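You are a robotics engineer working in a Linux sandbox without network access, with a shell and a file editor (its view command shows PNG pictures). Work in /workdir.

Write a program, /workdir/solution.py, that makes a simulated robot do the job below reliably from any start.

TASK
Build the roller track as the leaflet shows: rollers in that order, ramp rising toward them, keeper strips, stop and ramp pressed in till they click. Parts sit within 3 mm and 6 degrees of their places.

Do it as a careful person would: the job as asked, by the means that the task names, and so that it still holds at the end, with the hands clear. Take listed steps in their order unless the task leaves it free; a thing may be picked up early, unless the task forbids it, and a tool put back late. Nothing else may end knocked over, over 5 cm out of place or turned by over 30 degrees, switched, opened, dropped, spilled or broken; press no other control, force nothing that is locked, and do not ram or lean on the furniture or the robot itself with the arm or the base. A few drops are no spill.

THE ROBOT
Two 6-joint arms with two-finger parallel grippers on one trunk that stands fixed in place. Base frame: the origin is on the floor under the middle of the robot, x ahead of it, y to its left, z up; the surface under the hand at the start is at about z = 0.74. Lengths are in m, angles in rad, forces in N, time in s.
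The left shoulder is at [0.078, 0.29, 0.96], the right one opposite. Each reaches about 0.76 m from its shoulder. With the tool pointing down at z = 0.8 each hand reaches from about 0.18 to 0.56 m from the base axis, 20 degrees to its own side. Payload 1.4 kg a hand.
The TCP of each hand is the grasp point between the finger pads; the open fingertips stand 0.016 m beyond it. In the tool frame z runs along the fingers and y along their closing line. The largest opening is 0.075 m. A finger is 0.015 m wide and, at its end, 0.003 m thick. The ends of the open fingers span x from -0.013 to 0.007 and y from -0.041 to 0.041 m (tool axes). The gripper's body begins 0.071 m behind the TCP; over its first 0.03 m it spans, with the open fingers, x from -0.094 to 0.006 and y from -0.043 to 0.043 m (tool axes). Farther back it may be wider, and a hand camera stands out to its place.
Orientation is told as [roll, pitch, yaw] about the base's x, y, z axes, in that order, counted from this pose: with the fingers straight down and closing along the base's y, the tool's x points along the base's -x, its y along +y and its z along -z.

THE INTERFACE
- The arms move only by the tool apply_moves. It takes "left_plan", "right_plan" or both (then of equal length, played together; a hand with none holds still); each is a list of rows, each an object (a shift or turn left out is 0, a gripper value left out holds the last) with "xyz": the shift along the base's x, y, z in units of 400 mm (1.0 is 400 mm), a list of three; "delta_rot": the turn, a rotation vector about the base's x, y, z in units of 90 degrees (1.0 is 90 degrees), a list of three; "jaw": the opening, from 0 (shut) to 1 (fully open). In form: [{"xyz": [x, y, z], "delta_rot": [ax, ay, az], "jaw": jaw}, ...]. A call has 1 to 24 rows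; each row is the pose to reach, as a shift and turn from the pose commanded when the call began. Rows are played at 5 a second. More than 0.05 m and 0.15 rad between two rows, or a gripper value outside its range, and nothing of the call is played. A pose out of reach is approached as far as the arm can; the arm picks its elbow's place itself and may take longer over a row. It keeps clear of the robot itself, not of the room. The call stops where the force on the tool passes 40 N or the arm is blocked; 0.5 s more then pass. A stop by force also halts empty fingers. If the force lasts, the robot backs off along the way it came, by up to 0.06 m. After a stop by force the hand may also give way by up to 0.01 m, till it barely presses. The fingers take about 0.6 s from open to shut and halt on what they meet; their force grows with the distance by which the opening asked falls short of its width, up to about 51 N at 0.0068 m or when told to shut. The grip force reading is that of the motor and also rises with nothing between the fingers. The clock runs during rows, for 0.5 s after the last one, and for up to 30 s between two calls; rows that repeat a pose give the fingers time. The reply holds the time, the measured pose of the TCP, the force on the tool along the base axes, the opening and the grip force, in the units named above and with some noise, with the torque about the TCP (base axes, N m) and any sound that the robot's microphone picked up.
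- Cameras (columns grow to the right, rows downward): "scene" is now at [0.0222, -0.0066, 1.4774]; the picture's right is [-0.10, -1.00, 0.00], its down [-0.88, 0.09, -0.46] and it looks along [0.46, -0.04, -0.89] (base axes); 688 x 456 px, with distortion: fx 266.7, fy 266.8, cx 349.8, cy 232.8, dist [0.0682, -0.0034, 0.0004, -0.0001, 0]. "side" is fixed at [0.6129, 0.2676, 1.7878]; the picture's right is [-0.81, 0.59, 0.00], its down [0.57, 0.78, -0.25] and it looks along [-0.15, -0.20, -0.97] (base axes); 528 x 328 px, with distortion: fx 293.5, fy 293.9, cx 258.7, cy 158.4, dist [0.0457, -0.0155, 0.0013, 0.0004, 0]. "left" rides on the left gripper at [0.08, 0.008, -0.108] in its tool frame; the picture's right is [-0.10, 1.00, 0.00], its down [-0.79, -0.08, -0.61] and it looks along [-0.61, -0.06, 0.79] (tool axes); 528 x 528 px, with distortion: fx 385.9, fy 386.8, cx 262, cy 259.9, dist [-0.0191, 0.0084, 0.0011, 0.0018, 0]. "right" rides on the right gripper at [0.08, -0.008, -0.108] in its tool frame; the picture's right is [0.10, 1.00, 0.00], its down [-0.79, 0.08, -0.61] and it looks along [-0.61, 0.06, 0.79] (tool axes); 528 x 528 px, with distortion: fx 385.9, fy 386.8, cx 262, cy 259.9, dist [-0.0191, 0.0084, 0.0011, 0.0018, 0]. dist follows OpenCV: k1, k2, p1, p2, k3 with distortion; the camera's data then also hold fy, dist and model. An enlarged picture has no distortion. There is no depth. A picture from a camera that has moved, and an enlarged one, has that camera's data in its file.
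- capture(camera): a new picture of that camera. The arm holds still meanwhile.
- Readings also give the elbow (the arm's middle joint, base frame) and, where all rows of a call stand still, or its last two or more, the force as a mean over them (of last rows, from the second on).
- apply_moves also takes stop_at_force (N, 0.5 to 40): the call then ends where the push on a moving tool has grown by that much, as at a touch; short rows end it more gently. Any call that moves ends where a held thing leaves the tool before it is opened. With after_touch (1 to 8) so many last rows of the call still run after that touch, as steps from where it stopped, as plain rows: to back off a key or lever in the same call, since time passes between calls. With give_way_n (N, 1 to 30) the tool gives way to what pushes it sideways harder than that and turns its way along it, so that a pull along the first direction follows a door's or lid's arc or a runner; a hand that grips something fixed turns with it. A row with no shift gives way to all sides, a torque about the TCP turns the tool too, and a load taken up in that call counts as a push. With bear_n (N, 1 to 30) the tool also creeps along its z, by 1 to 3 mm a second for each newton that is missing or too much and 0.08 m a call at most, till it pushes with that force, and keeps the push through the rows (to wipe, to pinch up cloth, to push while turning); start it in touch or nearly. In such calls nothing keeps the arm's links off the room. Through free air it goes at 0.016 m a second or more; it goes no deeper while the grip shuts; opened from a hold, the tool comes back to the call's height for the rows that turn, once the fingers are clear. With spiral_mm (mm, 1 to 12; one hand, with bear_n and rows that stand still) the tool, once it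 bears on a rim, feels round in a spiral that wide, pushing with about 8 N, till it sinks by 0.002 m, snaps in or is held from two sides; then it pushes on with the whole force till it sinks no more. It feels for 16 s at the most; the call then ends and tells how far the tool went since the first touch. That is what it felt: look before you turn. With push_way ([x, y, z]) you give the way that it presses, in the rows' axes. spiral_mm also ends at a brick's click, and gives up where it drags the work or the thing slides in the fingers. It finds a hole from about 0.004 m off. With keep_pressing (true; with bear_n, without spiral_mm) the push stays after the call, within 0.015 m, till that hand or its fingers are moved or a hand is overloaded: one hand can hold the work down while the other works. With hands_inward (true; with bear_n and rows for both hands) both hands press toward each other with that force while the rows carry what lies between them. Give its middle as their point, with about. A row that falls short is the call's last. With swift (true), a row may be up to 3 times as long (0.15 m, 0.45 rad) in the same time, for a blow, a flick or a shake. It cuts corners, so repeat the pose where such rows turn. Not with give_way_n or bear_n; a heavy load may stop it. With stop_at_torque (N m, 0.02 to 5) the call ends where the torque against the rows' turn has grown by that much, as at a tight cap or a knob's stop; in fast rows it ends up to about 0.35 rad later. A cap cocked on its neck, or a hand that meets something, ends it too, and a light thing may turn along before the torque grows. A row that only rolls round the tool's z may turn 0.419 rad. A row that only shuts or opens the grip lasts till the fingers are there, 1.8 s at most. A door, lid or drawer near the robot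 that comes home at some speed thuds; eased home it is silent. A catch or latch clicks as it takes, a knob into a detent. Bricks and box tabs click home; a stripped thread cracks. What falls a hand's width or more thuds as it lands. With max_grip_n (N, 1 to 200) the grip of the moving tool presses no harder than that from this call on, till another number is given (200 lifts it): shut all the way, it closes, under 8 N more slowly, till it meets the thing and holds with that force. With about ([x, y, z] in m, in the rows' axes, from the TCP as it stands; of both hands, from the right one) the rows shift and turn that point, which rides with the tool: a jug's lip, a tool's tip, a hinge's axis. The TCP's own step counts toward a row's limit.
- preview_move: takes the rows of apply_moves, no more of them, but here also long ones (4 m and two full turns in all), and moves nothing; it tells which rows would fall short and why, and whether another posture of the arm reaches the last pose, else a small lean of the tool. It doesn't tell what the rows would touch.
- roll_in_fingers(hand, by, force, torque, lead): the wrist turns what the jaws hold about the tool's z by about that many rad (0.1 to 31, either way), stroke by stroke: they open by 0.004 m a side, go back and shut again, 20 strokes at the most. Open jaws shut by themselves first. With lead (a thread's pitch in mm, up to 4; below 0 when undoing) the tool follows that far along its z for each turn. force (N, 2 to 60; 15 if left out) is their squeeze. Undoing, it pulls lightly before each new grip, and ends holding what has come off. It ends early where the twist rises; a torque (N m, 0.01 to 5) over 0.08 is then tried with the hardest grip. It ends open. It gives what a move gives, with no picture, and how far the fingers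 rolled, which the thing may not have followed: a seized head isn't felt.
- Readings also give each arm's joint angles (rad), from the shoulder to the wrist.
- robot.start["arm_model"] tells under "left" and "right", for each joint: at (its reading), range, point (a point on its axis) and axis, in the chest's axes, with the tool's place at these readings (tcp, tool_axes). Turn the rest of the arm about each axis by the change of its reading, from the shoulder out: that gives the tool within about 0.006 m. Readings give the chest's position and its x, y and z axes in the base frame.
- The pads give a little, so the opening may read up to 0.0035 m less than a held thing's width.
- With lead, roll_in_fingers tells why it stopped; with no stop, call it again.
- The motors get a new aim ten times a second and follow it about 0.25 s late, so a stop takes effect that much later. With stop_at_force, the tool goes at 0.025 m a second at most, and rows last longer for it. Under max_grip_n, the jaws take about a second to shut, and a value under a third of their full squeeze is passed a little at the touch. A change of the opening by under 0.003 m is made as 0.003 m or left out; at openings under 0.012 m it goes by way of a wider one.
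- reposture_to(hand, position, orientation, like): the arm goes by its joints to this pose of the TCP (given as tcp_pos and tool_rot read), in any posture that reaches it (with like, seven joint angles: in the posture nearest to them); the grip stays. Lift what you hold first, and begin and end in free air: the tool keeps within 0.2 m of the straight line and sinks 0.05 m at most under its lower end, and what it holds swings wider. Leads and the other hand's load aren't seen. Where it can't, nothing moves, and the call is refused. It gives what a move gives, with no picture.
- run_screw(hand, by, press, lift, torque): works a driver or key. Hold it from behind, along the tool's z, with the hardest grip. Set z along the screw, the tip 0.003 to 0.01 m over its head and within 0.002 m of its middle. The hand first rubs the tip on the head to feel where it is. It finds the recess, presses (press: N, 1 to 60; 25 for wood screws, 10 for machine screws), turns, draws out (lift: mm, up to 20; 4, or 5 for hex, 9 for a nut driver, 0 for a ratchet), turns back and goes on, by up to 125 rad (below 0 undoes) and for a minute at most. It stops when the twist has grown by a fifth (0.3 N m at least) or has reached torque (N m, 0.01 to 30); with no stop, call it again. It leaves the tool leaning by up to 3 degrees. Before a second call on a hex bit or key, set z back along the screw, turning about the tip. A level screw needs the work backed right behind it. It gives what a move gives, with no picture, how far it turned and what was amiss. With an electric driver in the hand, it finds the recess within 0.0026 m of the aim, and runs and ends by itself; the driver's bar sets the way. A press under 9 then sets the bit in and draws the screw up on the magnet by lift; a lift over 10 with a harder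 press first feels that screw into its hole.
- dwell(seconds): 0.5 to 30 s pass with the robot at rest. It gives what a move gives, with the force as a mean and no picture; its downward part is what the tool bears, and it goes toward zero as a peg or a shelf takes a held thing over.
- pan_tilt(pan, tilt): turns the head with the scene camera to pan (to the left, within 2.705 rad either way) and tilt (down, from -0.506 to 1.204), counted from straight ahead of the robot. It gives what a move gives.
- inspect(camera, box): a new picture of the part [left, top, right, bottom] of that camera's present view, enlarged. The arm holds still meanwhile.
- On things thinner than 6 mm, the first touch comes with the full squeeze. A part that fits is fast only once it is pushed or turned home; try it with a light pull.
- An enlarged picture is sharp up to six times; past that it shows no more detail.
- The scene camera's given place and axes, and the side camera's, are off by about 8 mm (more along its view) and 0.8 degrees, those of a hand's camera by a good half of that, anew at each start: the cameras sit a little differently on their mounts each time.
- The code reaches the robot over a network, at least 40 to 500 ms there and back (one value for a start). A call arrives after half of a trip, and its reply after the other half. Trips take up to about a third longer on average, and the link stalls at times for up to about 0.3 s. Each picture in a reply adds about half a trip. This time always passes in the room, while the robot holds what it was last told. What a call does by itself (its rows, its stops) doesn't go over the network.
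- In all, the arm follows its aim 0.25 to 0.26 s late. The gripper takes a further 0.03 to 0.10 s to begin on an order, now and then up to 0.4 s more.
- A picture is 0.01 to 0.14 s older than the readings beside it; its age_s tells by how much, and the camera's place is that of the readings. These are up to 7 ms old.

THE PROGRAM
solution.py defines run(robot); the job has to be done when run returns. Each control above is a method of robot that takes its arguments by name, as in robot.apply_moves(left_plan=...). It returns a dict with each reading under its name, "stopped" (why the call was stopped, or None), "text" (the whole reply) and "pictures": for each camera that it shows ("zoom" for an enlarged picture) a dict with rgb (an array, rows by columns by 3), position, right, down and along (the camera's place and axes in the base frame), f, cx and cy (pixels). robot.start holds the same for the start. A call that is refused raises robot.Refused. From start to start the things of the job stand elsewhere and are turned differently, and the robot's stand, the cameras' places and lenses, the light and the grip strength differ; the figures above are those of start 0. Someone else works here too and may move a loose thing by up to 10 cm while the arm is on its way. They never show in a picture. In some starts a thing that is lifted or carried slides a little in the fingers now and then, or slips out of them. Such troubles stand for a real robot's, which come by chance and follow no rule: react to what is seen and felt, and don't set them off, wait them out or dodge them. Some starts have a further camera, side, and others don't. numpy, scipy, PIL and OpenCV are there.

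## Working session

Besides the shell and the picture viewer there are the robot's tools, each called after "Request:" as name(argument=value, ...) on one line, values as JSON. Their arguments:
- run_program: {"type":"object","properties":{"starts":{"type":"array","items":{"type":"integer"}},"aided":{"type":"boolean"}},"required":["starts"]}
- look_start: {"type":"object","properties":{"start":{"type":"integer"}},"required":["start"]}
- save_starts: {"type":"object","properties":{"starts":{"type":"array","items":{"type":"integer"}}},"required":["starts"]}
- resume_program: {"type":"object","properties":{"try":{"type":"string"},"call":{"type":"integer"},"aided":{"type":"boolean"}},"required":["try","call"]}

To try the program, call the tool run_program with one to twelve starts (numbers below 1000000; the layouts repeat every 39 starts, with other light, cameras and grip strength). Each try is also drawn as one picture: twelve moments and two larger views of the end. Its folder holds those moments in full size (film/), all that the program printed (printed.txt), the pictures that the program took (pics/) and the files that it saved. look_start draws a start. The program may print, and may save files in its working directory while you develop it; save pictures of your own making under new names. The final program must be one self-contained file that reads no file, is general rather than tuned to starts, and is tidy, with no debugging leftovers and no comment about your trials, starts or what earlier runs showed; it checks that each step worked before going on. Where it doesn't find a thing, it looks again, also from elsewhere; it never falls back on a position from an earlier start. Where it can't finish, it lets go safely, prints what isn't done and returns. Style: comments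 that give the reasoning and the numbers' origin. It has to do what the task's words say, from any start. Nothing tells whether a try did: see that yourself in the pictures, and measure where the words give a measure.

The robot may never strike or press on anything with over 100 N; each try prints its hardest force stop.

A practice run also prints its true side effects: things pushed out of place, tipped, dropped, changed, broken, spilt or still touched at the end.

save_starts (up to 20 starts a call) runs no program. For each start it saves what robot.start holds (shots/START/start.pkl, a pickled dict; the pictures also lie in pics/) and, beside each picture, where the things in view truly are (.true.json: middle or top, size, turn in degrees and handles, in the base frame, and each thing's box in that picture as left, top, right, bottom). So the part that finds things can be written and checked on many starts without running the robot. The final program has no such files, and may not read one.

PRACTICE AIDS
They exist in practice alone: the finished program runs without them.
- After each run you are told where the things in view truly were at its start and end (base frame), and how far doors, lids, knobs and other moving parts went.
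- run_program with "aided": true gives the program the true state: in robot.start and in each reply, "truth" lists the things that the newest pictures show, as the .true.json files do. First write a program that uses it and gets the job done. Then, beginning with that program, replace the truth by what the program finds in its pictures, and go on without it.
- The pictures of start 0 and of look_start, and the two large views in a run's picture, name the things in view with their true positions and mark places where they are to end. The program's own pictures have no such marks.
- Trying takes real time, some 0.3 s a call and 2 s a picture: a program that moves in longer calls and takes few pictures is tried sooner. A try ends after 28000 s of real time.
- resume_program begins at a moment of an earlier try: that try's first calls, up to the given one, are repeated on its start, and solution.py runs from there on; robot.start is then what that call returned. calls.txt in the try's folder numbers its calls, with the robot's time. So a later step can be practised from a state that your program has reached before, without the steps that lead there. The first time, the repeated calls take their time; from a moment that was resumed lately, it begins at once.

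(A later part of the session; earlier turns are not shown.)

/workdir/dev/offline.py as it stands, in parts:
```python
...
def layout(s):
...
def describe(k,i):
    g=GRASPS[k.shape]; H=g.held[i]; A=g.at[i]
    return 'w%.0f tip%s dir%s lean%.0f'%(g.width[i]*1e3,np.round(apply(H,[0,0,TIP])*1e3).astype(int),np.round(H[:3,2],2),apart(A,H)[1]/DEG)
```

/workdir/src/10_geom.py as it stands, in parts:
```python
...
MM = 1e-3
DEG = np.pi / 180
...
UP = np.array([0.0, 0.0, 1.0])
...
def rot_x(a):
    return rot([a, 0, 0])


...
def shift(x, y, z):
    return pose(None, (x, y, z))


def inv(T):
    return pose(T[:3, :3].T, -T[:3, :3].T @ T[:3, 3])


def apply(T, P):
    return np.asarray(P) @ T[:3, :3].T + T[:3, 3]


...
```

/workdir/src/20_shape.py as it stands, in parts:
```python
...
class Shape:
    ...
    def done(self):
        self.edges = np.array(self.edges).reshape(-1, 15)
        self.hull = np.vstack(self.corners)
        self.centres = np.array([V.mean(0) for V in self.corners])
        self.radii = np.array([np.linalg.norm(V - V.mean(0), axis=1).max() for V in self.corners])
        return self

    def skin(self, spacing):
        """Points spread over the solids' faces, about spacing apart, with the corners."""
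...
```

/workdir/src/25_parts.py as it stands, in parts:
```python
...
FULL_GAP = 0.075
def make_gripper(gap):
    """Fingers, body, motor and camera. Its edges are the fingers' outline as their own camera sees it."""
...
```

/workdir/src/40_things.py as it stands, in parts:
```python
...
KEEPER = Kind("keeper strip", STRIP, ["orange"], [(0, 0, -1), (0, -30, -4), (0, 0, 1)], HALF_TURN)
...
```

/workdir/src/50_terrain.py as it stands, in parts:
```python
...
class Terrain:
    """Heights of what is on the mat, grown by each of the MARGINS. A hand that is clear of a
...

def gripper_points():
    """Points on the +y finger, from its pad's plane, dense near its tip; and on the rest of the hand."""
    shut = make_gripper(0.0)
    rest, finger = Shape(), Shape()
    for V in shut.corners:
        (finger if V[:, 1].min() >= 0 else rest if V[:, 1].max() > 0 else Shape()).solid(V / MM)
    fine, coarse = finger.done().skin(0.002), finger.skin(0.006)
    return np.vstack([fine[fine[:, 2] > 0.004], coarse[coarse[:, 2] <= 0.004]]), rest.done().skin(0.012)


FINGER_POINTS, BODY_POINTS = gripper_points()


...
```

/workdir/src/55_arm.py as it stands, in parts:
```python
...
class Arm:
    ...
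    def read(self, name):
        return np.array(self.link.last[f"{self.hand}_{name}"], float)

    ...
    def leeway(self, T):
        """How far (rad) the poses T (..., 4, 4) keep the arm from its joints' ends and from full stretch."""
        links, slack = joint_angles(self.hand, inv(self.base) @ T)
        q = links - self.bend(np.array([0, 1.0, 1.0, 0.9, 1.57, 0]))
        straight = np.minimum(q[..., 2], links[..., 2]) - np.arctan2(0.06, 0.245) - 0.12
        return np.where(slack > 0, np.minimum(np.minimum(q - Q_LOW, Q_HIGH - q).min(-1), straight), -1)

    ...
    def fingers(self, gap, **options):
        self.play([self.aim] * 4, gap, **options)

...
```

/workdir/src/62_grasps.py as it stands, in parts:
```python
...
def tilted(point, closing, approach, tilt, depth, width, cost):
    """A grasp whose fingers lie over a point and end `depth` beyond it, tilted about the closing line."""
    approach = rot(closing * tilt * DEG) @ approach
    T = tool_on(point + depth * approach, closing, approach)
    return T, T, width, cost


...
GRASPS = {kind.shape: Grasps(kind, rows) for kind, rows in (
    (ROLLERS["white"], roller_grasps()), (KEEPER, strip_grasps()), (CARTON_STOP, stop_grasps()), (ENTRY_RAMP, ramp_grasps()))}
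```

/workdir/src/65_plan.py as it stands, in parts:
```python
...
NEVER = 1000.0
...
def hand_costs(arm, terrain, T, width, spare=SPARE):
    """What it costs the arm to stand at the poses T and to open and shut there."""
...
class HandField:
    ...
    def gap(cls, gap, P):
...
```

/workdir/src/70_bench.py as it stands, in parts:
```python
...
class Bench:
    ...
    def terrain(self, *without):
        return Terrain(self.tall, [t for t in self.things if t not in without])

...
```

```bash
cd /workdir; cat src/62_grasps* src/65_plan* src/70_bench*; cat dev/offline.py dev/dbg.py dev/x_cal.py dev/lib.py dev/show.py dev/build.sh dev/layouts.py
```

```text
# ---------------------------------------------------------------- ways to hold a part

def tool_on(tip, closing, approach):
    """The tool's pose from the point midway between its fingertips (mm) and two of its axes."""
    return pose(np.c_[np.cross(closing, approach), closing, approach], np.multiply(tip, MM) - TIP * approach)


class Grasps:
    """Tool poses in a part's frame: `at` while the fingers close, `held` once the part has
    turned flat to the pads; with the part's width there and a cost for how poorly it is held."""

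    def __init__(self, kind, rows):
        hand = make_gripper(FULL_GAP)
        twins = [np.eye(4)] + [kind.twin] * (kind.twin is not None)
        table = []
        for at, held, width, cost in rows:
            for flip in (np.eye(4), HALF_TURN):
                if hand.gap(apply(inv(held @ flip), kind.skin[::4])).min() > 0.006:
                    table += [(twin @ at @ flip, twin @ held @ flip, width * MM, cost) for twin in twins]
        keys = np.round([np.r_[row[0][:3].ravel(), row[2]] for row in table], 5) + 0.0
        table = [table[i] for i in np.unique(keys, axis=0, return_index=True)[1]]
        self.at, self.held, self.width, self.cost = [np.array(column) for column in zip(*table)]
        self.square = np.abs(self.at - self.held).max((1, 2)) < 0.03


X, Y = np.eye(3)[:2]


def tilted(point, closing, approach, tilt, depth, width, cost):
    """A grasp whose fingers lie over a point and end `depth` beyond it, tilted about the closing line."""
    approach = rot(closing * tilt * DEG) @ approach
    T = tool_on(point + depth * approach, closing, approach)
    return T, T, width, cost


def roller_grasps():
    for lean in (0, 15, 30):
        R = rot_y(lean * DEG)
        for tilt in range(-30, 31, 10):
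            for side, depth in ((0, 7), (0, 4.5), (-4, 6), (4, 6), (-8, 5), (8, 5)):
                cost = (tilt / 30) ** 2 + lean / 15 + abs(side) / 8 + (7 - depth) / 4
                yield tilted(side * Y, R @ X, R @ -UP, tilt, depth, 36, cost)


def strip_grasps():
    # Across the head, at the places that come to lie between two rollers.
    for x in (0, 52):
        for tilt in range(-30, 31, 10):
            for depth in (7, 5.5):
                yield tilted(np.array([x, 0, 38 - depth]), Y, -UP, tilt, 0, 13.2, (tilt / 30) ** 2 + x / 100 + (7 - depth) / 3)
    # A lying strip, from the head's top to the web's edge, or to the step under the head.
    # The two fingertips end at different heights, which leans the hand and lengthens its reach.
    ways = [(0, web, head, (web + 2) / 2 * (web > -2) + (head + 1) / 4 * (head > -1))
            for web, head in ((-3, -3), (-1.5, -1.5), (-1.2, -5), (0.3, -5), (-1.2, 1.5), (-1, 4), (0.3, 0.3))]
    ways += [(30, 3, 3 - 8 * np.tan(lean * DEG), 4 + lean / 10) for lean in (0, 15, 25, 35)]
    for x in range(-80, 81, 20):
        for tilt in (0, -15, 15, -30, 30, 45, -45):
            for z, low, top, cost in ways:
                cost += (tilt / 30) ** 2 + (x / 70) ** 2
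                poses = []
                for rise in (top - low, 0):
                    closing = unit([0, rise, 38 - z])
                    # A tilted fingertip ends in a corner, 6 mm from its middle.
                    tip = np.array([x, (low + top) / 2 + 6 * np.sin(abs(tilt) * DEG), (38 + z) / 2])
                    poses.append(tilted(tip, closing, np.cross(closing, -X), tilt, 0, 0, 0)[0])
                yield *poses, 38 - z, cost


def stop_grasps():
    for tilt in range(0, 181, 15):
        for z in (50, 60):
            yield tilted(z * UP, Y, -UP, tilt, 7, 50, 0.3 + (z - 50) / 30)
        if tilt >= 90:
            yield tilted(12 * UP, Y, -UP, tilt, 7, 43.2, 0.8)
    for tilt in range(0, 91, 15):
        yield tilted(56 * UP, X, -UP, tilt, 7, 20.8, 0)


def ramp_grasps():
    for tilt in range(-180, 180, 15):
        for point, cost in (((0, 0, 18), 0), ((-3, 0, 29), 0.4), ((0, 0, 10), 0.4)):
            yield tilted(np.array(point), Y, -UP, tilt, 6, 43.2, cost)
        for z, cost in ((18, 0), (26, 0.4)):
            yield tilted(z * UP, X, -UP, tilt, 5, 29.2, cost)


GRASPS = {kind.shape: Grasps(kind, rows) for kind, rows in (
    (ROLLERS["white"], roller_grasps()), (KEEPER, strip_grasps()), (CARTON_STOP, stop_grasps()), (ENTRY_RAMP, ramp_grasps()))}


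# ---------------------------------------------------------------- planning

NEVER = 1000.0
TIP_COSTS = np.array([NEVER, 3, 1.2, 0.5, 0.1, 0])  # by the number of MARGINS kept
BODY_COSTS = np.array([NEVER, NEVER, 4, 1.5, 0.4, 0])
SPARE = 0.008  # the fingers open this much wider than the part


def carried(T, P):
    """The points P (n, 3), or a set for each pose, moved by each of the poses T."""
    return P @ T[:, :3, :3].transpose(0, 2, 1) + T[:, None, :3, 3]


def reach_costs(arm, T):
    leeway = arm.leeway(T)
    slant = np.arccos(np.clip(-T[..., 2, 2], -1, 1))
    return np.where(leeway > 0.06, 3 * np.clip(1 - leeway / 0.3, 0, 1) ** 2 + slant ** 2, NEVER)


def hand_costs(arm, terrain, T, width, spare=SPARE):
    """What it costs the arm to stand at the poses T and to open and shut there."""
    costs = reach_costs(arm, T)
    tip = np.tile(FINGER_POINTS[:, 2] > -0.012, 2)
    for step in ("body", "open", "shut"):
        i = np.flatnonzero(costs < NEVER)
        P = carried(T[i], BODY_POINTS if step == "body" else finger_points(width[i] + spare * (step == "open")))
        room, high = terrain.room(P), P[..., 2] - TABLE
        tips = tip if step != "body" else np.zeros(len(BODY_POINTS), bool)
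        cost = np.where(tips, TIP_COSTS[room] + NEVER * (high < -0.5 * MM), BODY_COSTS[room] + NEVER * (high < 0.005))
        costs[i] += cost.max(1, initial=0) * (0.5 if step != "body" else 1) + NEVER * (cost >= NEVER).any(1)
    return costs


class HandField:
    """Distance from a hand, looked up in a 3 mm grid."""
    LOW, STEP = np.array([-0.125, -0.09, -0.23]), 0.003
    grids = {}

    @classmethod
    def gap(cls, gap, P):
        key = round(gap / MM)
        if key not in cls.grids:
            solid = np.ones((88, 61, 93), bool)
            solid[tuple(np.round((np.vstack([make_gripper(gap).skin(0.003)]) - cls.LOW) / cls.STEP).astype(int).T)] = False
            cls.grids[key] = (distance_transform_edt(solid) * cls.STEP).astype(np.float32)
        grid = cls.grids[key]
        at = np.clip(((P - cls.LOW) / cls.STEP + 0.5).astype(np.int32), 0, np.array(grid.shape) - 1)
        return grid[at[..., 0], at[..., 1], at[..., 2]]


def meeting_costs(held, widths, taking, width):
    """What it costs for a second hand to take a part by `taking` while the first holds it, for each of `held`."""
    costs = np.zeros(len(held))
    P = np.vstack([finger_points(width + k * SPARE)[::4] for k in (0, 2)] + [BODY_POINTS[::3]])
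    P = apply(taking, np.vstack([P, P[P[:, 2] > 0] - 0.03 * UP]))  # with its way in
    for w in np.unique(widths):
        i = np.flatnonzero(widths == w)
        room = HandField.gap(w + SPARE, carried(np.linalg.inv(held[i]), P)).min(1)
        costs[i] = np.where(room > 0.007, 2 * np.clip(1 - room / 0.025, 0, 1), NEVER)
    return costs


def meeting_places(kind):
    """Poses in which one hand can offer a part to the other, well above the bench."""
    for x in (0.3, 0.38):
        for yaw, pitch in [(0, 0), (0, -20), (0, 20), (25, 0), (-25, 0)]:
            for roll in (-45, 45, -20, 20, -70, 70, 0):
                for spin in (0, 90, 180, 270)[:1 if kind is KEEPER else 4]:
                    R = rot_z(yaw * DEG) @ rot_y(pitch * DEG) @ rot_x(roll * DEG) @ rot_z(spin * DEG)
                    yield pose(R, [x, 0, TABLE + 0.12] - R @ kind.middle)


class Plan:
    """The cheapest ways to get a part to one of its goals: straight, by setting it down and taking
    it anew, or from hand to hand. A stop on the way is (what, the part's pose there, cost)."""

    def __init__(self, bench, part, goals):
        self.arms, self.part, self.grasps = bench.arms, part, GRASPS[part.shape]
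        self.terrain = bench.terrain(part)
        self.bench = bench
        self.stops = [("goal", T, 0.0) for T in goals]
        g = self.grasps
        self.takers = np.flatnonzero(g.square & (g.width < 0.02 if part.kind is KEEPER else True))
        self.costs = [self.stop_costs(arm, g.held, g.width, self.stops) for arm in self.arms]
        self.after = [np.zeros((len(goals), 1))] * 2
        self.meet = None

    def widen(self):
        """Takes in the stops on the way, for up to two changes of grip."""
        g, kind = self.grasps, self.part.kind
        more = [("rest", T, 5.0) for T in self.bench.resting_places(self.part, self.terrain)]
        if not kind.round:
            more += [("air", T, 5.0) for T in meeting_places(kind)]
        self.stops += more
        self.costs = [np.vstack([c, self.stop_costs(arm, g.held, g.width, more)]) for arm, c in zip(self.arms, self.costs)]
        self.meet = self.meetings(g.held, g.width)
        self.onward = [np.full((len(self.stops), len(self.takers)), NEVER)] * 2
        for _ in range(2):
            to_go = [self.to_go(k, self.costs[k], self.meet).min(0) for k in (0, 1)]
            self.onward = [(c + g.cost + v)[:, self.takers] for c, v in zip(self.costs, to_go)]
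        return self

    def meetings(self, held, widths):
        if self.part.kind.round:
            return None
        key = (self.part.shape, held.tobytes())
        if key not in MEETINGS:
            g = self.grasps
            MEETINGS[key] = np.array([meeting_costs(held, widths, g.at[i], g.width[i]) for i in self.takers]).T
        return MEETINGS[key]

    def stop_costs(self, arm, held, widths, stops):
        rows = []
        for what, T, cost in stops:
            tools = T @ held
            if what == "air":
                wrist = carried(tools, -WRIST_TO_TCP[None])[:, 0] - apply(T, self.part.kind.middle)
                low = carried(tools, make_hull(FULL_GAP))[..., 2].min(1) < TABLE + 0.07
                rows.append(cost / 2 + reach_costs(arm, tools) + NEVER * (low | (wrist[:, 1] * SIDE[arm.hand] < 0.02)))
            else:
                rows.append(cost / 2 + hand_costs(arm, self.terrain, tools, widths, SPARE / 2 if what == "goal" else SPARE))
        return np.reshape(rows, (len(stops), len(held)))

    def to_go(self, k, costs, meet):
        """For each stop and grasp of arm k, the cost of all that remains if that stop is next."""
        total = costs.copy()
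        for s, (what, _, _) in enumerate(self.stops):
            if what == "rest":
                total[s] += min(self.onward[0][s].min(), self.onward[1][s].min())
            elif what == "air":
                good = self.onward[1 - k][s] < NEVER
                total[s] += (meet[:, good] + self.onward[1 - k][s, good]).min(1, initial=NEVER)
        return total

    def picks(self):
        """Cost of the whole way for each arm and grasp, from where the part lies."""
        g = self.grasps
        return np.array([hand_costs(arm, self.terrain, self.part.T @ g.at, g.width) + g.cost
                         + self.to_go(k, self.costs[k], self.meet).min(0) for k, arm in enumerate(self.arms)])

    def next_stop(self, arm, width):
        """For the part as the arm now holds it: cost, what, the part's pose there, and the other hand's grasp."""
        k, held, widths = self.arms.index(arm), inv(arm.grip)[None], np.array([width])
        meet = None if self.meet is None else self.meetings(held, widths)
        total = self.to_go(k, self.stop_costs(arm, held, widths, self.stops), meet)[:, 0]
        s = total.argmin()
        what, T, _ = self.stops[s]
        return total[s], what, T, self.takers[(meet[0] + self.onward[1 - k][s]).argmin()] if what == "air" else None


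MEETINGS = {}
HAND_HULL = make_gripper(FULL_GAP).hull


def make_hull(gap):
    return HAND_HULL


# ---------------------------------------------------------------- the bench as the robot knows it

PARTS = [KEEPER] * 4 + [ROLLERS["blue"]] + [ROLLERS["red"]] * 2 + [ROLLERS["white"]] * 5 + [CARTON_STOP, ENTRY_RAMP]


def tool_turn(yaw, out=0.0, lean=0.0):
    """Tool orientation by its yaw, its tilt away from the camera's side and its lean, in degrees."""
    return rot_z(yaw * DEG) @ rot_y(-out * DEG) @ rot_x(lean * DEG) @ DOWN


class Bench:
    def __init__(self, robot):
        self.link = Link(robot)
        self.arms = [Arm(self.link, hand) for hand in HANDS]
        self.tall = np.zeros(GRID, np.float32)
        self.fixtures, self.parts = [], []

    @property
    def things(self):
        """All that lies on the bench."""
        return self.fixtures + [p for p in self.parts if all(p is not arm.held for arm in self.arms)]

    @property
    def channel(self):
        return self.fixtures[0]

    def terrain(self, *without):
        return Terrain(self.tall, [t for t in self.things if t not in without])

    def resting_places(self, part, terrain):
        """Where a part can be set down on its way: a roller in a free notch, others on free mat."""
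        others = [t for t in self.things if t is not part]
        if part.kind.round:
            return [T @ twin for T in cradles([self.channel]) for twin in (np.eye(4), HALF_TURN)
                    if all(norm(t.middle - T[:3, 3]) > 0.03 for t in others if t.kind.round)]
        if part.kind is KEEPER:
            return []
        free = (terrain.maps[..., 0] < TABLE) & self.mat
        room = cv2.distanceTransform(free.astype(np.uint8), cv2.DIST_L2, 3)
        rows, cols = np.indices(GRID)
        places = []
        for x, y in ((0.33, 0.45), (0.33, 0.2), (0.3, 0), (0.33, -0.2), (0.33, -0.45)):
            r, c = cell(np.array([x, y]))
            merit = np.minimum(room, 70) - 0.25 * np.hypot(rows - r, cols - c)
            r, c = np.unravel_index(merit.argmax(), GRID)
            if room[r, c] > 40:
                places += [pose(rot_z(yaw), [VIEW_X[1] - r * MM, VIEW_Y[1] - c * MM, TABLE]) @ rest
                           for yaw in np.arange(0, 360, 45) * DEG for rest in part.kind.rests[:2]]
        return places

    def park(self, arm):
        """Out of the scene camera's view and of the other arm's way."""
        side = SIDE[arm.hand]
        goal = pose(tool_turn(45 * side), [0.2, 0.52 * side, 1.0])
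        if apart(arm.T, goal)[0] > 0.03:
            arm.travel(goal, self.terrain(), 0.03)

    def overview(self):
        """The bench from above: the scene camera's whole view, and seven enlarged parts of it."""
        for arm in self.arms:
            self.park(arm)
        whole = self.link.picture("scene")
        pictures = [whole]
        half = 0.31 * whole.f[0] * np.array([1, whole.size[1] / whole.size[0]])
        for x, y in [(0.29, y) for y in (0.47, 0.16, -0.16, -0.47)] + [(0.63, y) for y in (0.38, 0, -0.38)]:
            u = np.clip(whole.pixels(np.array([x, y, TABLE])), half + 1, whole.size - half - 1)
            pictures.append(self.link.picture("scene", np.r_[u - half, u + half]))
        return top_view(pictures)

    def survey(self):
        self.link.call("pan_tilt", pan=0.0, tilt=1.0)
        view = self.overview()
        self.area, cards = bench_area(view)
        self.fixtures = find_fixtures(view, self.area)
        self.eye = view.at
        self.parts = find_parts(view, self.area, PARTS, self.fixtures)
        self.tall = tall_things(view, self.area, cards, self.things)
        return view

    def sight_poses(self, arm):
        """Views of the fixtures, with the wrist in all the ways that the work will need."""
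        side = SIDE[arm.hand]
        ends = [apply(self.channel.T, [x, 0, 0.02]) for x in (-0.15, 0.15)]
        end, middle = max(ends, key=lambda p: p[1] * side), self.channel.middle
        rack, holder = [max((t.middle for t in self.fixtures if t.kind is kind), key=lambda p: p[1] * side, default=end)
                        for kind in (ROLLER_RACK, STRIP_HOLDER)]
        for point, yaw, out, lean, distance in (
                (end, -20, 0, 0, 0.36), (end, 0, 20, 0, 0.27), (end, 40, 0, -15, 0.28), (rack, 80, 0, 0, 0.27),
                (rack, 0, -10, 15, 0.28), (end, -50, -15, 0, 0.29), (end, -90, 0, 0, 0.25), (holder, -90, 0, 25, 0.26),
                (middle, -80, 25, 10, 0.26), (middle, -40, 10, -20, 0.27), (middle, -10, 30, 0, 0.25),
                (end, 0, -10, 0, 0.25)):
            yield view_pose(arm, tool_turn(yaw * side, out, lean * side), point, distance)

    def calibrate(self):
        calibration = Calibration(self.arms, self.fixtures)
        terrain = self.terrain()
        for arm in self.arms:
            for gap in (0.02, FULL_GAP):
                arm.fingers(gap)
                note(arm.hand, "fingers", calibration.see_fingers(arm))
            for i, T in enumerate(self.sight_poses(arm)):
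                T = moved(T, UP * max(0.0, terrain.shortfall(apply(T, hand_points(FULL_GAP))) + 0.055))
                if arm.leeway(T) > 0.08:
                    arm.travel(T, terrain, 0.055)
                    arm.settle(T, tries=1)
                    pic = arm.look()
                    pic.hand = own_hand(arm)
                    was = pic.at
                    r = calibration.see_fixtures(arm, pic, self.parts)
                    note(i, r, np.round(log_pose(inv(was) @ pic.at) * ([1e3] * 3 + [1 / DEG] * 3), 1))
                    keep("cal", pic, arm)
            self.park(arm)
        return calibration
exec(open('/workdir/dev/layouts.py').read().split("if __name__")[0])
NM={'track channel':'channel','plain roller':'white roller','brake roller':'red roller','entry roller':'blue roller','keeper strip':'keeper strip','carton stop':'stop','entry ramp':'ramp'}
class Fake:
    def __init__(s,k): s.start=pickle.load(open(f'/workdir/shots/{k}/start.pkl','rb'))
def true_thing(t):
    k=KINDS[NM[t['name']]]; a=t['tilt']*DEG
    R=rot_z(t['yaw']*DEG)@{KEEPER:rot_x(a),CARTON_STOP:rot_y(a),ENTRY_RAMP:rot_y(-a)}.get(k,np.eye(3))
    return Thing(k,pose(R,t['centre']-R@k.middle))
def layout(s):
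    b=Bench(Fake(s)); T=[true_thing(t) for t in things(s) if t['name'] in NM]; R=np.array([t.middle for t in T if t.kind.round]); x0=R[:,0].min()-.305; y0=(R[:,1].max()+R[:,1].min())/2
    b.fixtures=[t for t in T if t.kind is TRACK]+[Thing(k,shift(x0+x,y0+y*j,TABLE)) for k,x,y in((ROLLER_RACK,.404,.335),(STRIP_HOLDER,.515,.135)) for j in(1,-1)]
    b.parts=[t for t in T if t.kind is not TRACK]
    for p in b.parts:
        lo=apply(p.T,p.shape.hull)[:,2].min()-TABLE
        if lo<.0012: p.T=moved(p.T,-lo*UP)
    far=max(x0+.68,max(apply(p.T,p.shape.hull)[:,0].max() for p in b.parts)+.02); x=VIEW_X[1]-np.arange(GRID[0])*MM
    b.tall[:]=np.where(x>far,TABLE+np.minimum(4*(x-far),TALL),0)[:,None]; b.mat=np.zeros(GRID,bool); b.mat[(x>x0+.19)&(x<far),200:-200]=True
    return b
def describe(k,i):
    g=GRASPS[k.shape]; H=g.held[i]; A=g.at[i]
    return 'w%.0f tip%s dir%s lean%.0f'%(g.width[i]*1e3,np.round(apply(H,[0,0,TIP])*1e3).astype(int),np.round(H[:3,2],2),apart(A,H)[1]/DEG)
import pickle
np.set_printoptions(precision=4,suppress=True,linewidth=200)
LOG=[]; NOTES=[]
def note(*a):
    NOTES.append(' '.join(str(x) for x in a)); open('notes.txt','a').write(NOTES[-1]+'\n')
def keep(tag,pic,arm=None,**k):
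    LOG.append(dict(tag=tag,rgb=cv2.imencode('.png',pic.rgb)[1],f=pic.f,c=pic.c,dist=pic.dist,told=pic.told,at=pic.at,q=getattr(pic,'q',None),camera=pic.camera,gap=arm and arm.gap,mount=arm and arm.mount,**k))
def dump(**k): pickle.dump(dict(log=LOG,**k),open('log.pkl','wb'))
def mmdeg(T): return np.round(log_pose(T)*([1e3]*3+[1/DEG]*3),1)
def run(robot):
    b=Bench(robot); t0=time.time()
    try:
        keep('view',b.survey()); note([(t.kind.name,round(t.score,2)) for t in b.things])
        c=b.calibrate()
        for a in b.arms: note(a.hand,np.round(a.fault/ARM_DOUBT,1),a.lag)
        note('fix',np.round(c.x[48:].reshape(-1,3)*[1e3,1e3,1/DEG],2).tolist())
        ter=b.terrain()
        for a in b.arms:
            s=SIDE[a.hand]
            for x,yaw,out in ((.13,0,0),(.08,-90,0),(.2,-90,25),(.03,0,20)):
                p=max([apply(b.channel.T,[k*x,0,.075]) for k in(1,-1)],key=lambda p:p[1]*s)
                T=pose(tool_turn(yaw*s,out),p); T=moved(T,UP*max(0,ter.shortfall(apply(T,hand_points(FULL_GAP)))))
                if a.leeway(T)<.05: continue
                a.travel(T,ter); r=a.settle(T); pic=a.look()
                f=fit_shape(pic,CHANNEL,inv(pic.at)@b.channel.T,np.diag([.002]*3+[.01]*3),[own_hand(a)])
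                seen=b.channel.T@inv(f.T)@inv(a.mount); keep('test',pic,a)
                note(a.hand,yaw,out,'tries',r[0],np.round(r[1]*1e3,1),'share %.2f'%f.share,'model err',np.round((seen-a.T)[:3,3]*1e3,1),np.round(log_rot(seen[:3,:3]@a.T[:3,:3].T)/DEG,2))
            b.park(a)
        print('time',b.link.last['time_s'],time.time()-t0)
    finally: dump(things=[(t.kind.name,t.T) for t in b.things])
import glob,pickle,sys,json
sys.path.insert(0,'/workdir/dev')
for _f in sorted(glob.glob('/workdir/src/*.py')): exec(compile(open(_f).read(),_f,'exec'))
from mont import mont
np.set_printoptions(precision=4,suppress=True,linewidth=170)
def overlay(pic,items,hiders=(),scale=1,gam=1.,step=5):
    im=cv2.resize((255*(pic.rgb/255.)**gam).astype(np.uint8),None,fx=scale,fy=scale,interpolation=cv2.INTER_CUBIC)
    for k,(sh,T) in enumerate(items):
        P,D,w=outline(pic,sh,T,hiders,step/scale)
        for u in pic.project(apply(T,P)):
            u=(u+.5)*scale-.5; cv2.circle(im,(int(round(u[0]*8)),int(round(u[1]*8))),5,[(255,0,255),(0,255,0),(0,255,255)][k%3],-1,cv2.LINE_AA,3)
    return im
def loadpic(f):
    p=json.load(open(f+'.json')); p['rgb']=cv2.imread(f+'.png')[...,::-1].copy(); return p
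def lastrun(s): return sorted(glob.glob(f'/workdir/runs/*_start{s}'))[-1]
def unkeep(l):
    t=l['told']; p=Picture(dict(rgb=cv2.imdecode(l['rgb'],1),f=l['f'][0],fy=l['f'][1],cx=l['c'][0],cy=l['c'][1],dist=l['dist'],position=t[:3,3],right=t[:3,0],down=t[:3,1],along=t[:3,2]),l['camera']); p.at=l['at']; p.q=l['q']; return p
KINDS={k.name:k for k in list(ROLLERS.values())+[KEEPER,CARTON_STOP,ENTRY_RAMP,TRACK,ROLLER_RACK,STRIP_HOLDER]}
# show.py start|dir [tags/indices] [cols] [size]: kept pictures with their 'items' overlaid
exec(open('/workdir/dev/lib.py').read())
d=sys.argv[1] if '/' in sys.argv[1] else lastrun(sys.argv[1]); D=pickle.load(open(d+'/log.pkl','rb')); L=D['log']
if len(sys.argv)==2: print(' '.join(f"{i}:{l['tag']}" for i,l in enumerate(L))); sys.exit()
idx=[]
for a in sys.argv[2].split(','):
    if ':' in a: x,y=a.split(':'); idx+=list(range(len(L)))[int(x or 0):int(y) if y else None]
    elif a.lstrip('-').isdigit(): idx.append(int(a)%len(L))
    else: idx+=[i for i,l in enumerate(L) if l['tag'].startswith(a)]
ims=[]; size=int(sys.argv[4]) if len(sys.argv)>4 else 528
for i in idx:
    l=L[i]; p=unkeep(l); items=[(KINDS[n].shape,inv(p.at)@T) for n,T in l.get('items',[])]
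    hid=[]
    if l.get('mount') is not None: g=make_gripper(l['gap']); del g.planes[-1]; hid=[(g,inv(l['mount']),0)]
    ims.append(overlay(p,items,hid,scale=size/p.size[0],gam=.75,step=6))
mont(ims,int(sys.argv[3]) if len(sys.argv)>3 else 3,'/tmp/m.png',None,[f"{i} {L[i]['tag']}" for i in idx])
#!/bin/bash
# build.sh [experiment.py]: src/* (+ experiment, which may redefine run) -> solution.py
cd /workdir; cat src/*.py > solution.py
for f in "$@"; do printf '\n\n' >> solution.py; cat $f >> solution.py; done
python3 -c "import ast;ast.parse(open('solution.py').read())"
exec(open('/workdir/dev/lib.py').read())
def things(s):
    T=[]
    for c in ('side','scene','left','right'):
        for t in json.load(open(f'/workdir/shots/{s}/pics/000_{c}.true.json'))['things']:
            if not any(u['name']==t['name'] and norm(np.subtract(u['centre'],t['centre']))<.004 for u in T): T.append(t)
    return T
if __name__=='__main__':
  ims=[];K=300
  for s in range(39):
    im=np.full((190,312,3),255,np.uint8); px=lambda x,y:(int(156-(y+.05)*K),int(190-(x-.17)*K))
    T=things(s); R=[t['centre'] for t in T if 'roller' in t['name']]; x0=min(r[0] for r in R)-.305; y0=(max(r[1] for r in R)+min(r[1] for r in R))/2
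    for k in(1,-1):
        for r,c in((.534,(150,220,150)),(.69,(220,220,150))): cv2.circle(im,px(.06,.3*k),int(r*K),c,1)
        cv2.rectangle(im,px(x0+.472,y0+k*.135-.085),px(x0+.558,y0+k*.135+.085),(200,200,200),-1)
    for t in T:
        c=np.array(t['centre']); a=t['yaw']*DEG; n=t['name']; sx,sy,sz=t['size']; col=(0,0,0)
        if 'strip' in n: col=(255,120,0) if t['tilt']>20 else (255,0,0); sy=.038 if t['tilt']>20 else .013
        if 'stop' in n: col=(200,200,0); sx=.07
        if 'ramp' in n: sx=.041
        if 'channel' in n: col=(0,0,255)
        if 'roller' in n: col=(120,120,120)
        P=[px(*(c[:2]+rot_z(a)[:2,:2]@[i*sx/2,j*sy/2])) for i,j in((1,1),(1,-1),(-1,-1),(-1,1))]; cv2.polylines(im,[np.array(P)],True,col,1,cv2.LINE_AA)
        if 'strip' in n and t['tilt']>20: cv2.putText(im,'%d/%d'%(t['tilt'],round(c[2]*1e3-740)),px(c[0],c[1]+.05),0,.3,(0,0,0),1)
        if 'channel' in n: cv2.circle(im,px(*(c[:2]+rot_z(a)[:2,:2]@[-.225,0])),3,(200,200,0),-1)
    cv2.putText(im,str(s),(2,14),0,.5,(0,0,0),1); cv2.rectangle(im,(0,0),(311,189),(0,0,0)); ims.append(im)
  mont(ims,5,'/tmp/m.png')
```

```bash
cd /workdir; python3 dev/layouts.py; cp /tmp/m.png /tmp/lay.png; cat dev/mont.py; ls runs; ls shots/0/pics
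```

```text
import pickle,sys,cv2,numpy as np
def mont(ims,cols,out,size=None,labels=None):
    if size: ims=[cv2.resize(i,(size,int(size*i.shape[0]/i.shape[1])),interpolation=cv2.INTER_AREA) for i in ims]
    H=max(i.shape[0] for i in ims);W=max(i.shape[1] for i in ims)
    rows=(len(ims)+cols-1)//cols; M=np.zeros((rows*H,cols*W,3),np.uint8)
    for k,i in enumerate(ims):
        y,x=k//cols*H,k%cols*W; M[y:y+i.shape[0],x:x+i.shape[1]]=i
        if labels: cv2.putText(M,labels[k],(x+3,y+14),0,.5,(255,255,0),1)
    cv2.imwrite(out,M[...,::-1])
if __name__=='__main__':
    L=pickle.load(open(sys.argv[1],'rb'))
    if len(sys.argv)==2:
        print([(i,l['tag'],l['pic']['rgb'].shape[0],round(l['pic']['f'])) for i,l in enumerate(L)])
    else:
        idx=[int(a) for a in sys.argv[2].split(',')]
        mont([L[i]['pic']['rgb'] for i in idx],int(sys.argv[3]) if len(sys.argv)>3 else 3,'/tmp/m.png',int(sys.argv[4]) if len(sys.argv)>4 else None,[f"{i} {L[i]['tag']}" for i in idx])
003_start0
004_start0
005_start0
005_start13
005_start8
006_start0
007_start0
008_start0
009_start1
009_start11
009_start21
009_start28
009_start29
009_start3
009_start32
009_start36
009_start37
009_start7
010_start0
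010_start13
011_start0
000_left.json
000_left.png
000_left.true.json
000_right.json
000_right.png
000_right.true.json
000_scene.json
000_scene.png
000_scene.true.json
000_side.json
000_side.png
000_side.true.json
```

View /tmp/lay.png

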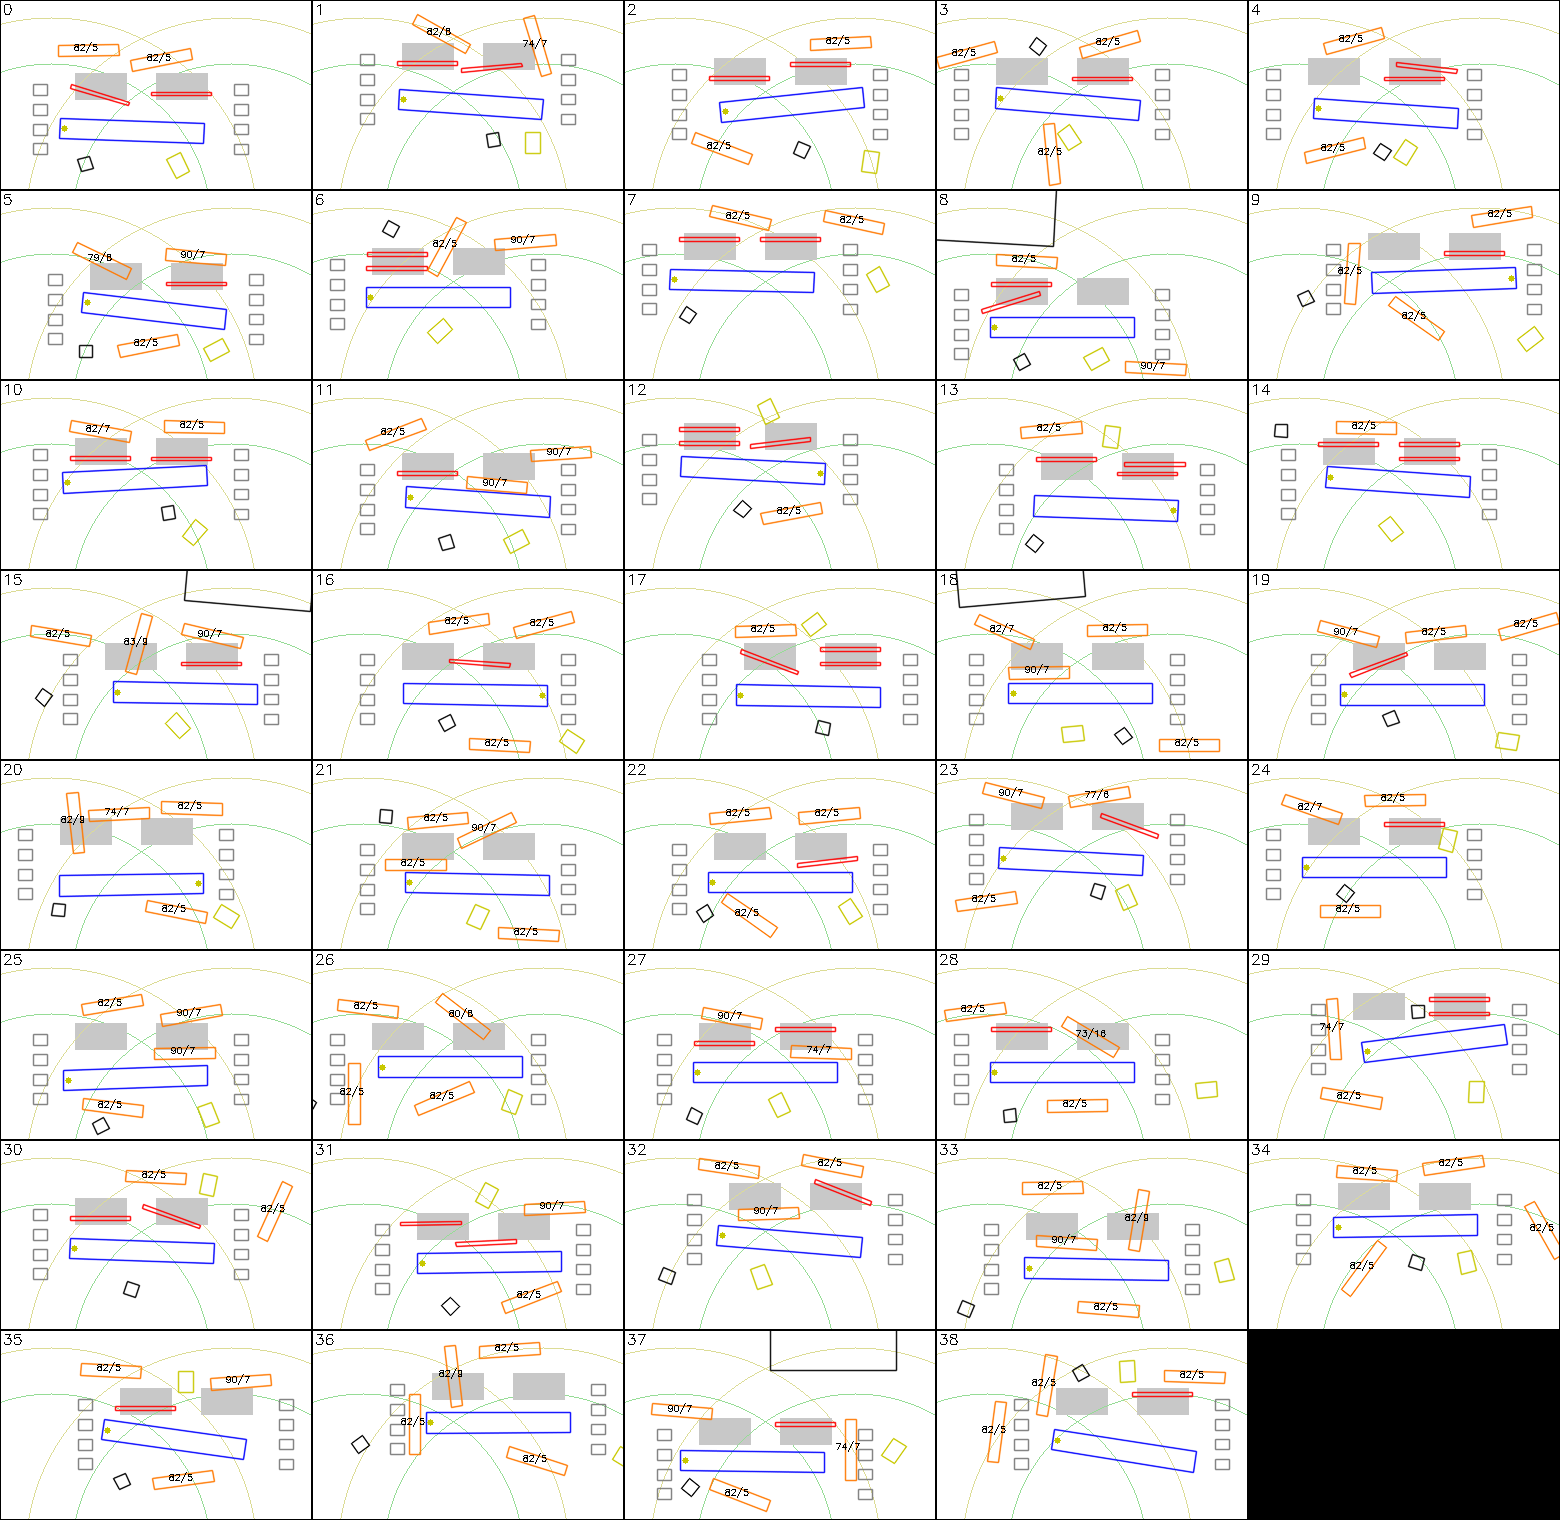

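View /workdir/start0/pics/000_scene.png

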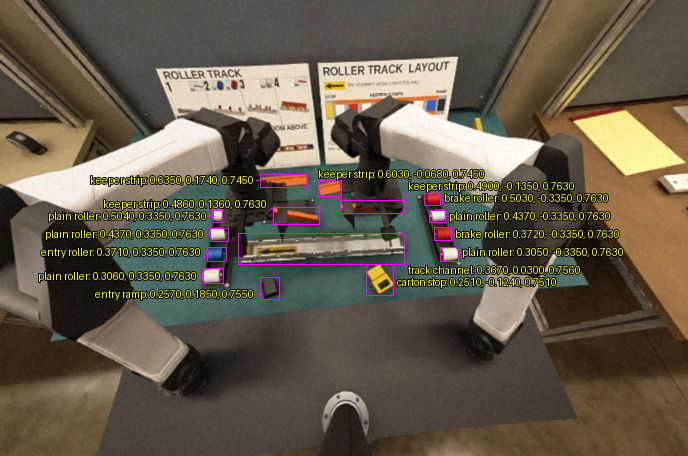

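```bash
cd /workdir; python3 - <<'E'
import re
s=open('src/62_grasps.py').read()
s=s.replace("""        hand = make_gripper(FULL_GAP)
        twins""","""        twins""")
s=s.replace("""                if hand.gap(apply(inv(held @ flip), kind.skin[::4])).min() > 0.006:
""","""                if PALM.gap(apply(inv(held @ flip), kind.skin[::4])).min() > 0.006:
""")
s=s.replace("for lean in (0, 15, 25, 35)]","for lean in (15, 25, 33, 40)]")
s=s.replace("""            for depth in (7, 5.5):
                yield tilted(np.array([x, 0, 38 - depth]), Y, -UP, tilt, 0, 13.2, (tilt / 30) ** 2 + x / 100 + (7 - depth) / 3)
""","""            for depth, lean in ((7, 0), (5.5, 0), (5.5, 10), (5.5, 20)):
                point, R = np.array([x, 0, 38 - depth]), rot_x(lean * DEG)
                cost = (tilt / 30) ** 2 + x / 100 + (7 - depth) / 3 + lean / 5
                for side in {x, -x}:
                    point[0] = side
                    yield tilted(point, R @ Y, R @ -UP, tilt, 0, 0, 0)[0], *tilted(point, Y, -UP, tilt, 0, 13.2, cost)[1:]
""")
open('src/62_grasps.py','w').write(s)
s=open('src/50_terrain.py').read()
s=s.replace("""def gripper_points():
    \"\"\"Points on the +y finger, from its pad's plane, dense near its tip; and on the rest of the hand.\"\"\"
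""","""def split_gripper():
    \"\"\"The +y finger, from its pad's plane, and the hand without its fingers.\"\"\"
""")
s=s.replace("""    fine, coarse = finger.done().skin(0.002), finger.skin(0.006)
    return np.vstack([fine[fine[:, 2] > 0.004], coarse[coarse[:, 2] <= 0.004]]), rest.done().skin(0.012)


FINGER_POINTS, BODY_POINTS = gripper_points()
""","""    return finger.done(), rest.done()


ONE_FINGER, PALM = split_gripper()
FINE, ROUGH, BODY_POINTS = ONE_FINGER.skin(0.002), ONE_FINGER.skin(0.006), PALM.skin(0.012)
FINGER_POINTS = np.vstack([FINE[FINE[:, 2] > 0.004], ROUGH[ROUGH[:, 2] <= 0.004]])  # dense near the tip
""")
open('src/50_terrain.py','w').write(s)
s=open('src/65_plan.py').read()
s=s.replace("NEVER * (high < -0.5 * MM)","NEVER * (high < -1.5 * MM)")
open('src/65_plan.py','w').write(s)
E
cat > dev/t_pick.py <<'E'
exec(open('/workdir/dev/offline.py').read())
print({k:len(g.at) for k,g in zip('r s st ra'.split(),GRASPS.values())})
for s in map(int,sys.argv[1:]) if len(sys.argv)>1 else range(39):
    b=layout(s)
    for p in b.parts:
        if p.kind is not KEEPER: continue
        g=GRASPS[p.shape]; lying=p.T[2,2]<.9
        ter=b.terrain(p,*[u for u in b.parts if u.kind.round or (lying and u.kind is KEEPER and u.T[2,2]>.9)])
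        T=p.T@g.at
        c=np.array([hand_costs(a,ter,T,g.width)+g.cost+NEVER*(a.leeway(shift(0,0,.03)@T)<0) for a in b.arms])
        k,i=np.unravel_index(c.argmin(),c.shape)
        if c.min()>8:
            need=None
            for d in range(0,100,5):
                T2=shift(-d*MM,0,0)@T
                if min((hand_costs(a,EMPTY:=globals().get('EMPTY') or Terrain(b.tall*0,[]),T2,g.width)+NEVER*(a.leeway(shift(0,0,.03)@T2)<0)).min() for a in b.arms)<NEVER: need=d;break
            print(s,np.round(p.middle,3),'headdir',np.round(p.T[:3,2],1),'cost %.1f'%c.min(),describe(KEEPER,i) if c.min()<NEVER else '','need',need)
E
time python3 dev/t_pick.py
```

```text
{'r': 420, 's': 2716, 'st': 148, 'ra': 240}
6 [ 0.628 -0.242  0.747] headdir [1.  0.1 0. ] cost 2000.0  need 10
7 [0.71  0.081 0.745] headdir [-1.   0.2  0.1] cost 9.2 w8 tip[-20   1  34] dir[ 0.26 -0.97  0.  ] lean40 need 0
7 [ 0.695 -0.297  0.745] headdir [ 1.  -0.2  0.1] cost 2000.0  need 20
23 [0.685 0.212 0.747] headdir [ 1.  -0.2  0. ] cost 2000.0  need 65
24 [ 0.669 -0.021  0.745] headdir [1.  0.  0.1] cost 2000.0  need 15
30 [ 0.678 -0.05   0.745] headdir [-1.   0.1  0.1] cost 8.2 w8 tip[20  2 34] dir[-0.26 -0.97  0.  ] lean33 need 0
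32 [0.709 0.12  0.745] headdir [-1.   0.1  0.1] cost 8.3 w8 tip[ 0  0 34] dir[ 0. -1.  0.] lean40 need 0
32 [ 0.717 -0.225  0.745] headdir [ 1.  -0.2  0.1] cost 2000.0  need 35
34 [0.691 0.073 0.745] headdir [ 1.  -0.1  0.1] cost 2000.0  need 40
34 [ 0.719 -0.215  0.745] headdir [-1.  -0.1  0.1] cost 8.3 w8 tip[ 0  0 34] dir[ 0. -1.  0.] lean40 need 0
35 [ 0.629 -0.333  0.747] headdir [1.  0.1 0. ] cost 1005.7  need 5
36 [ 0.735 -0.189  0.745] headdir [-1.  -0.1  0.1] cost 8.9 w8 tip[20  1 34] dir[-0.26 -0.97  0.  ] lean40 need 0
real	0m32.601s
user	0m30.084s
sys	0m2.351s
```

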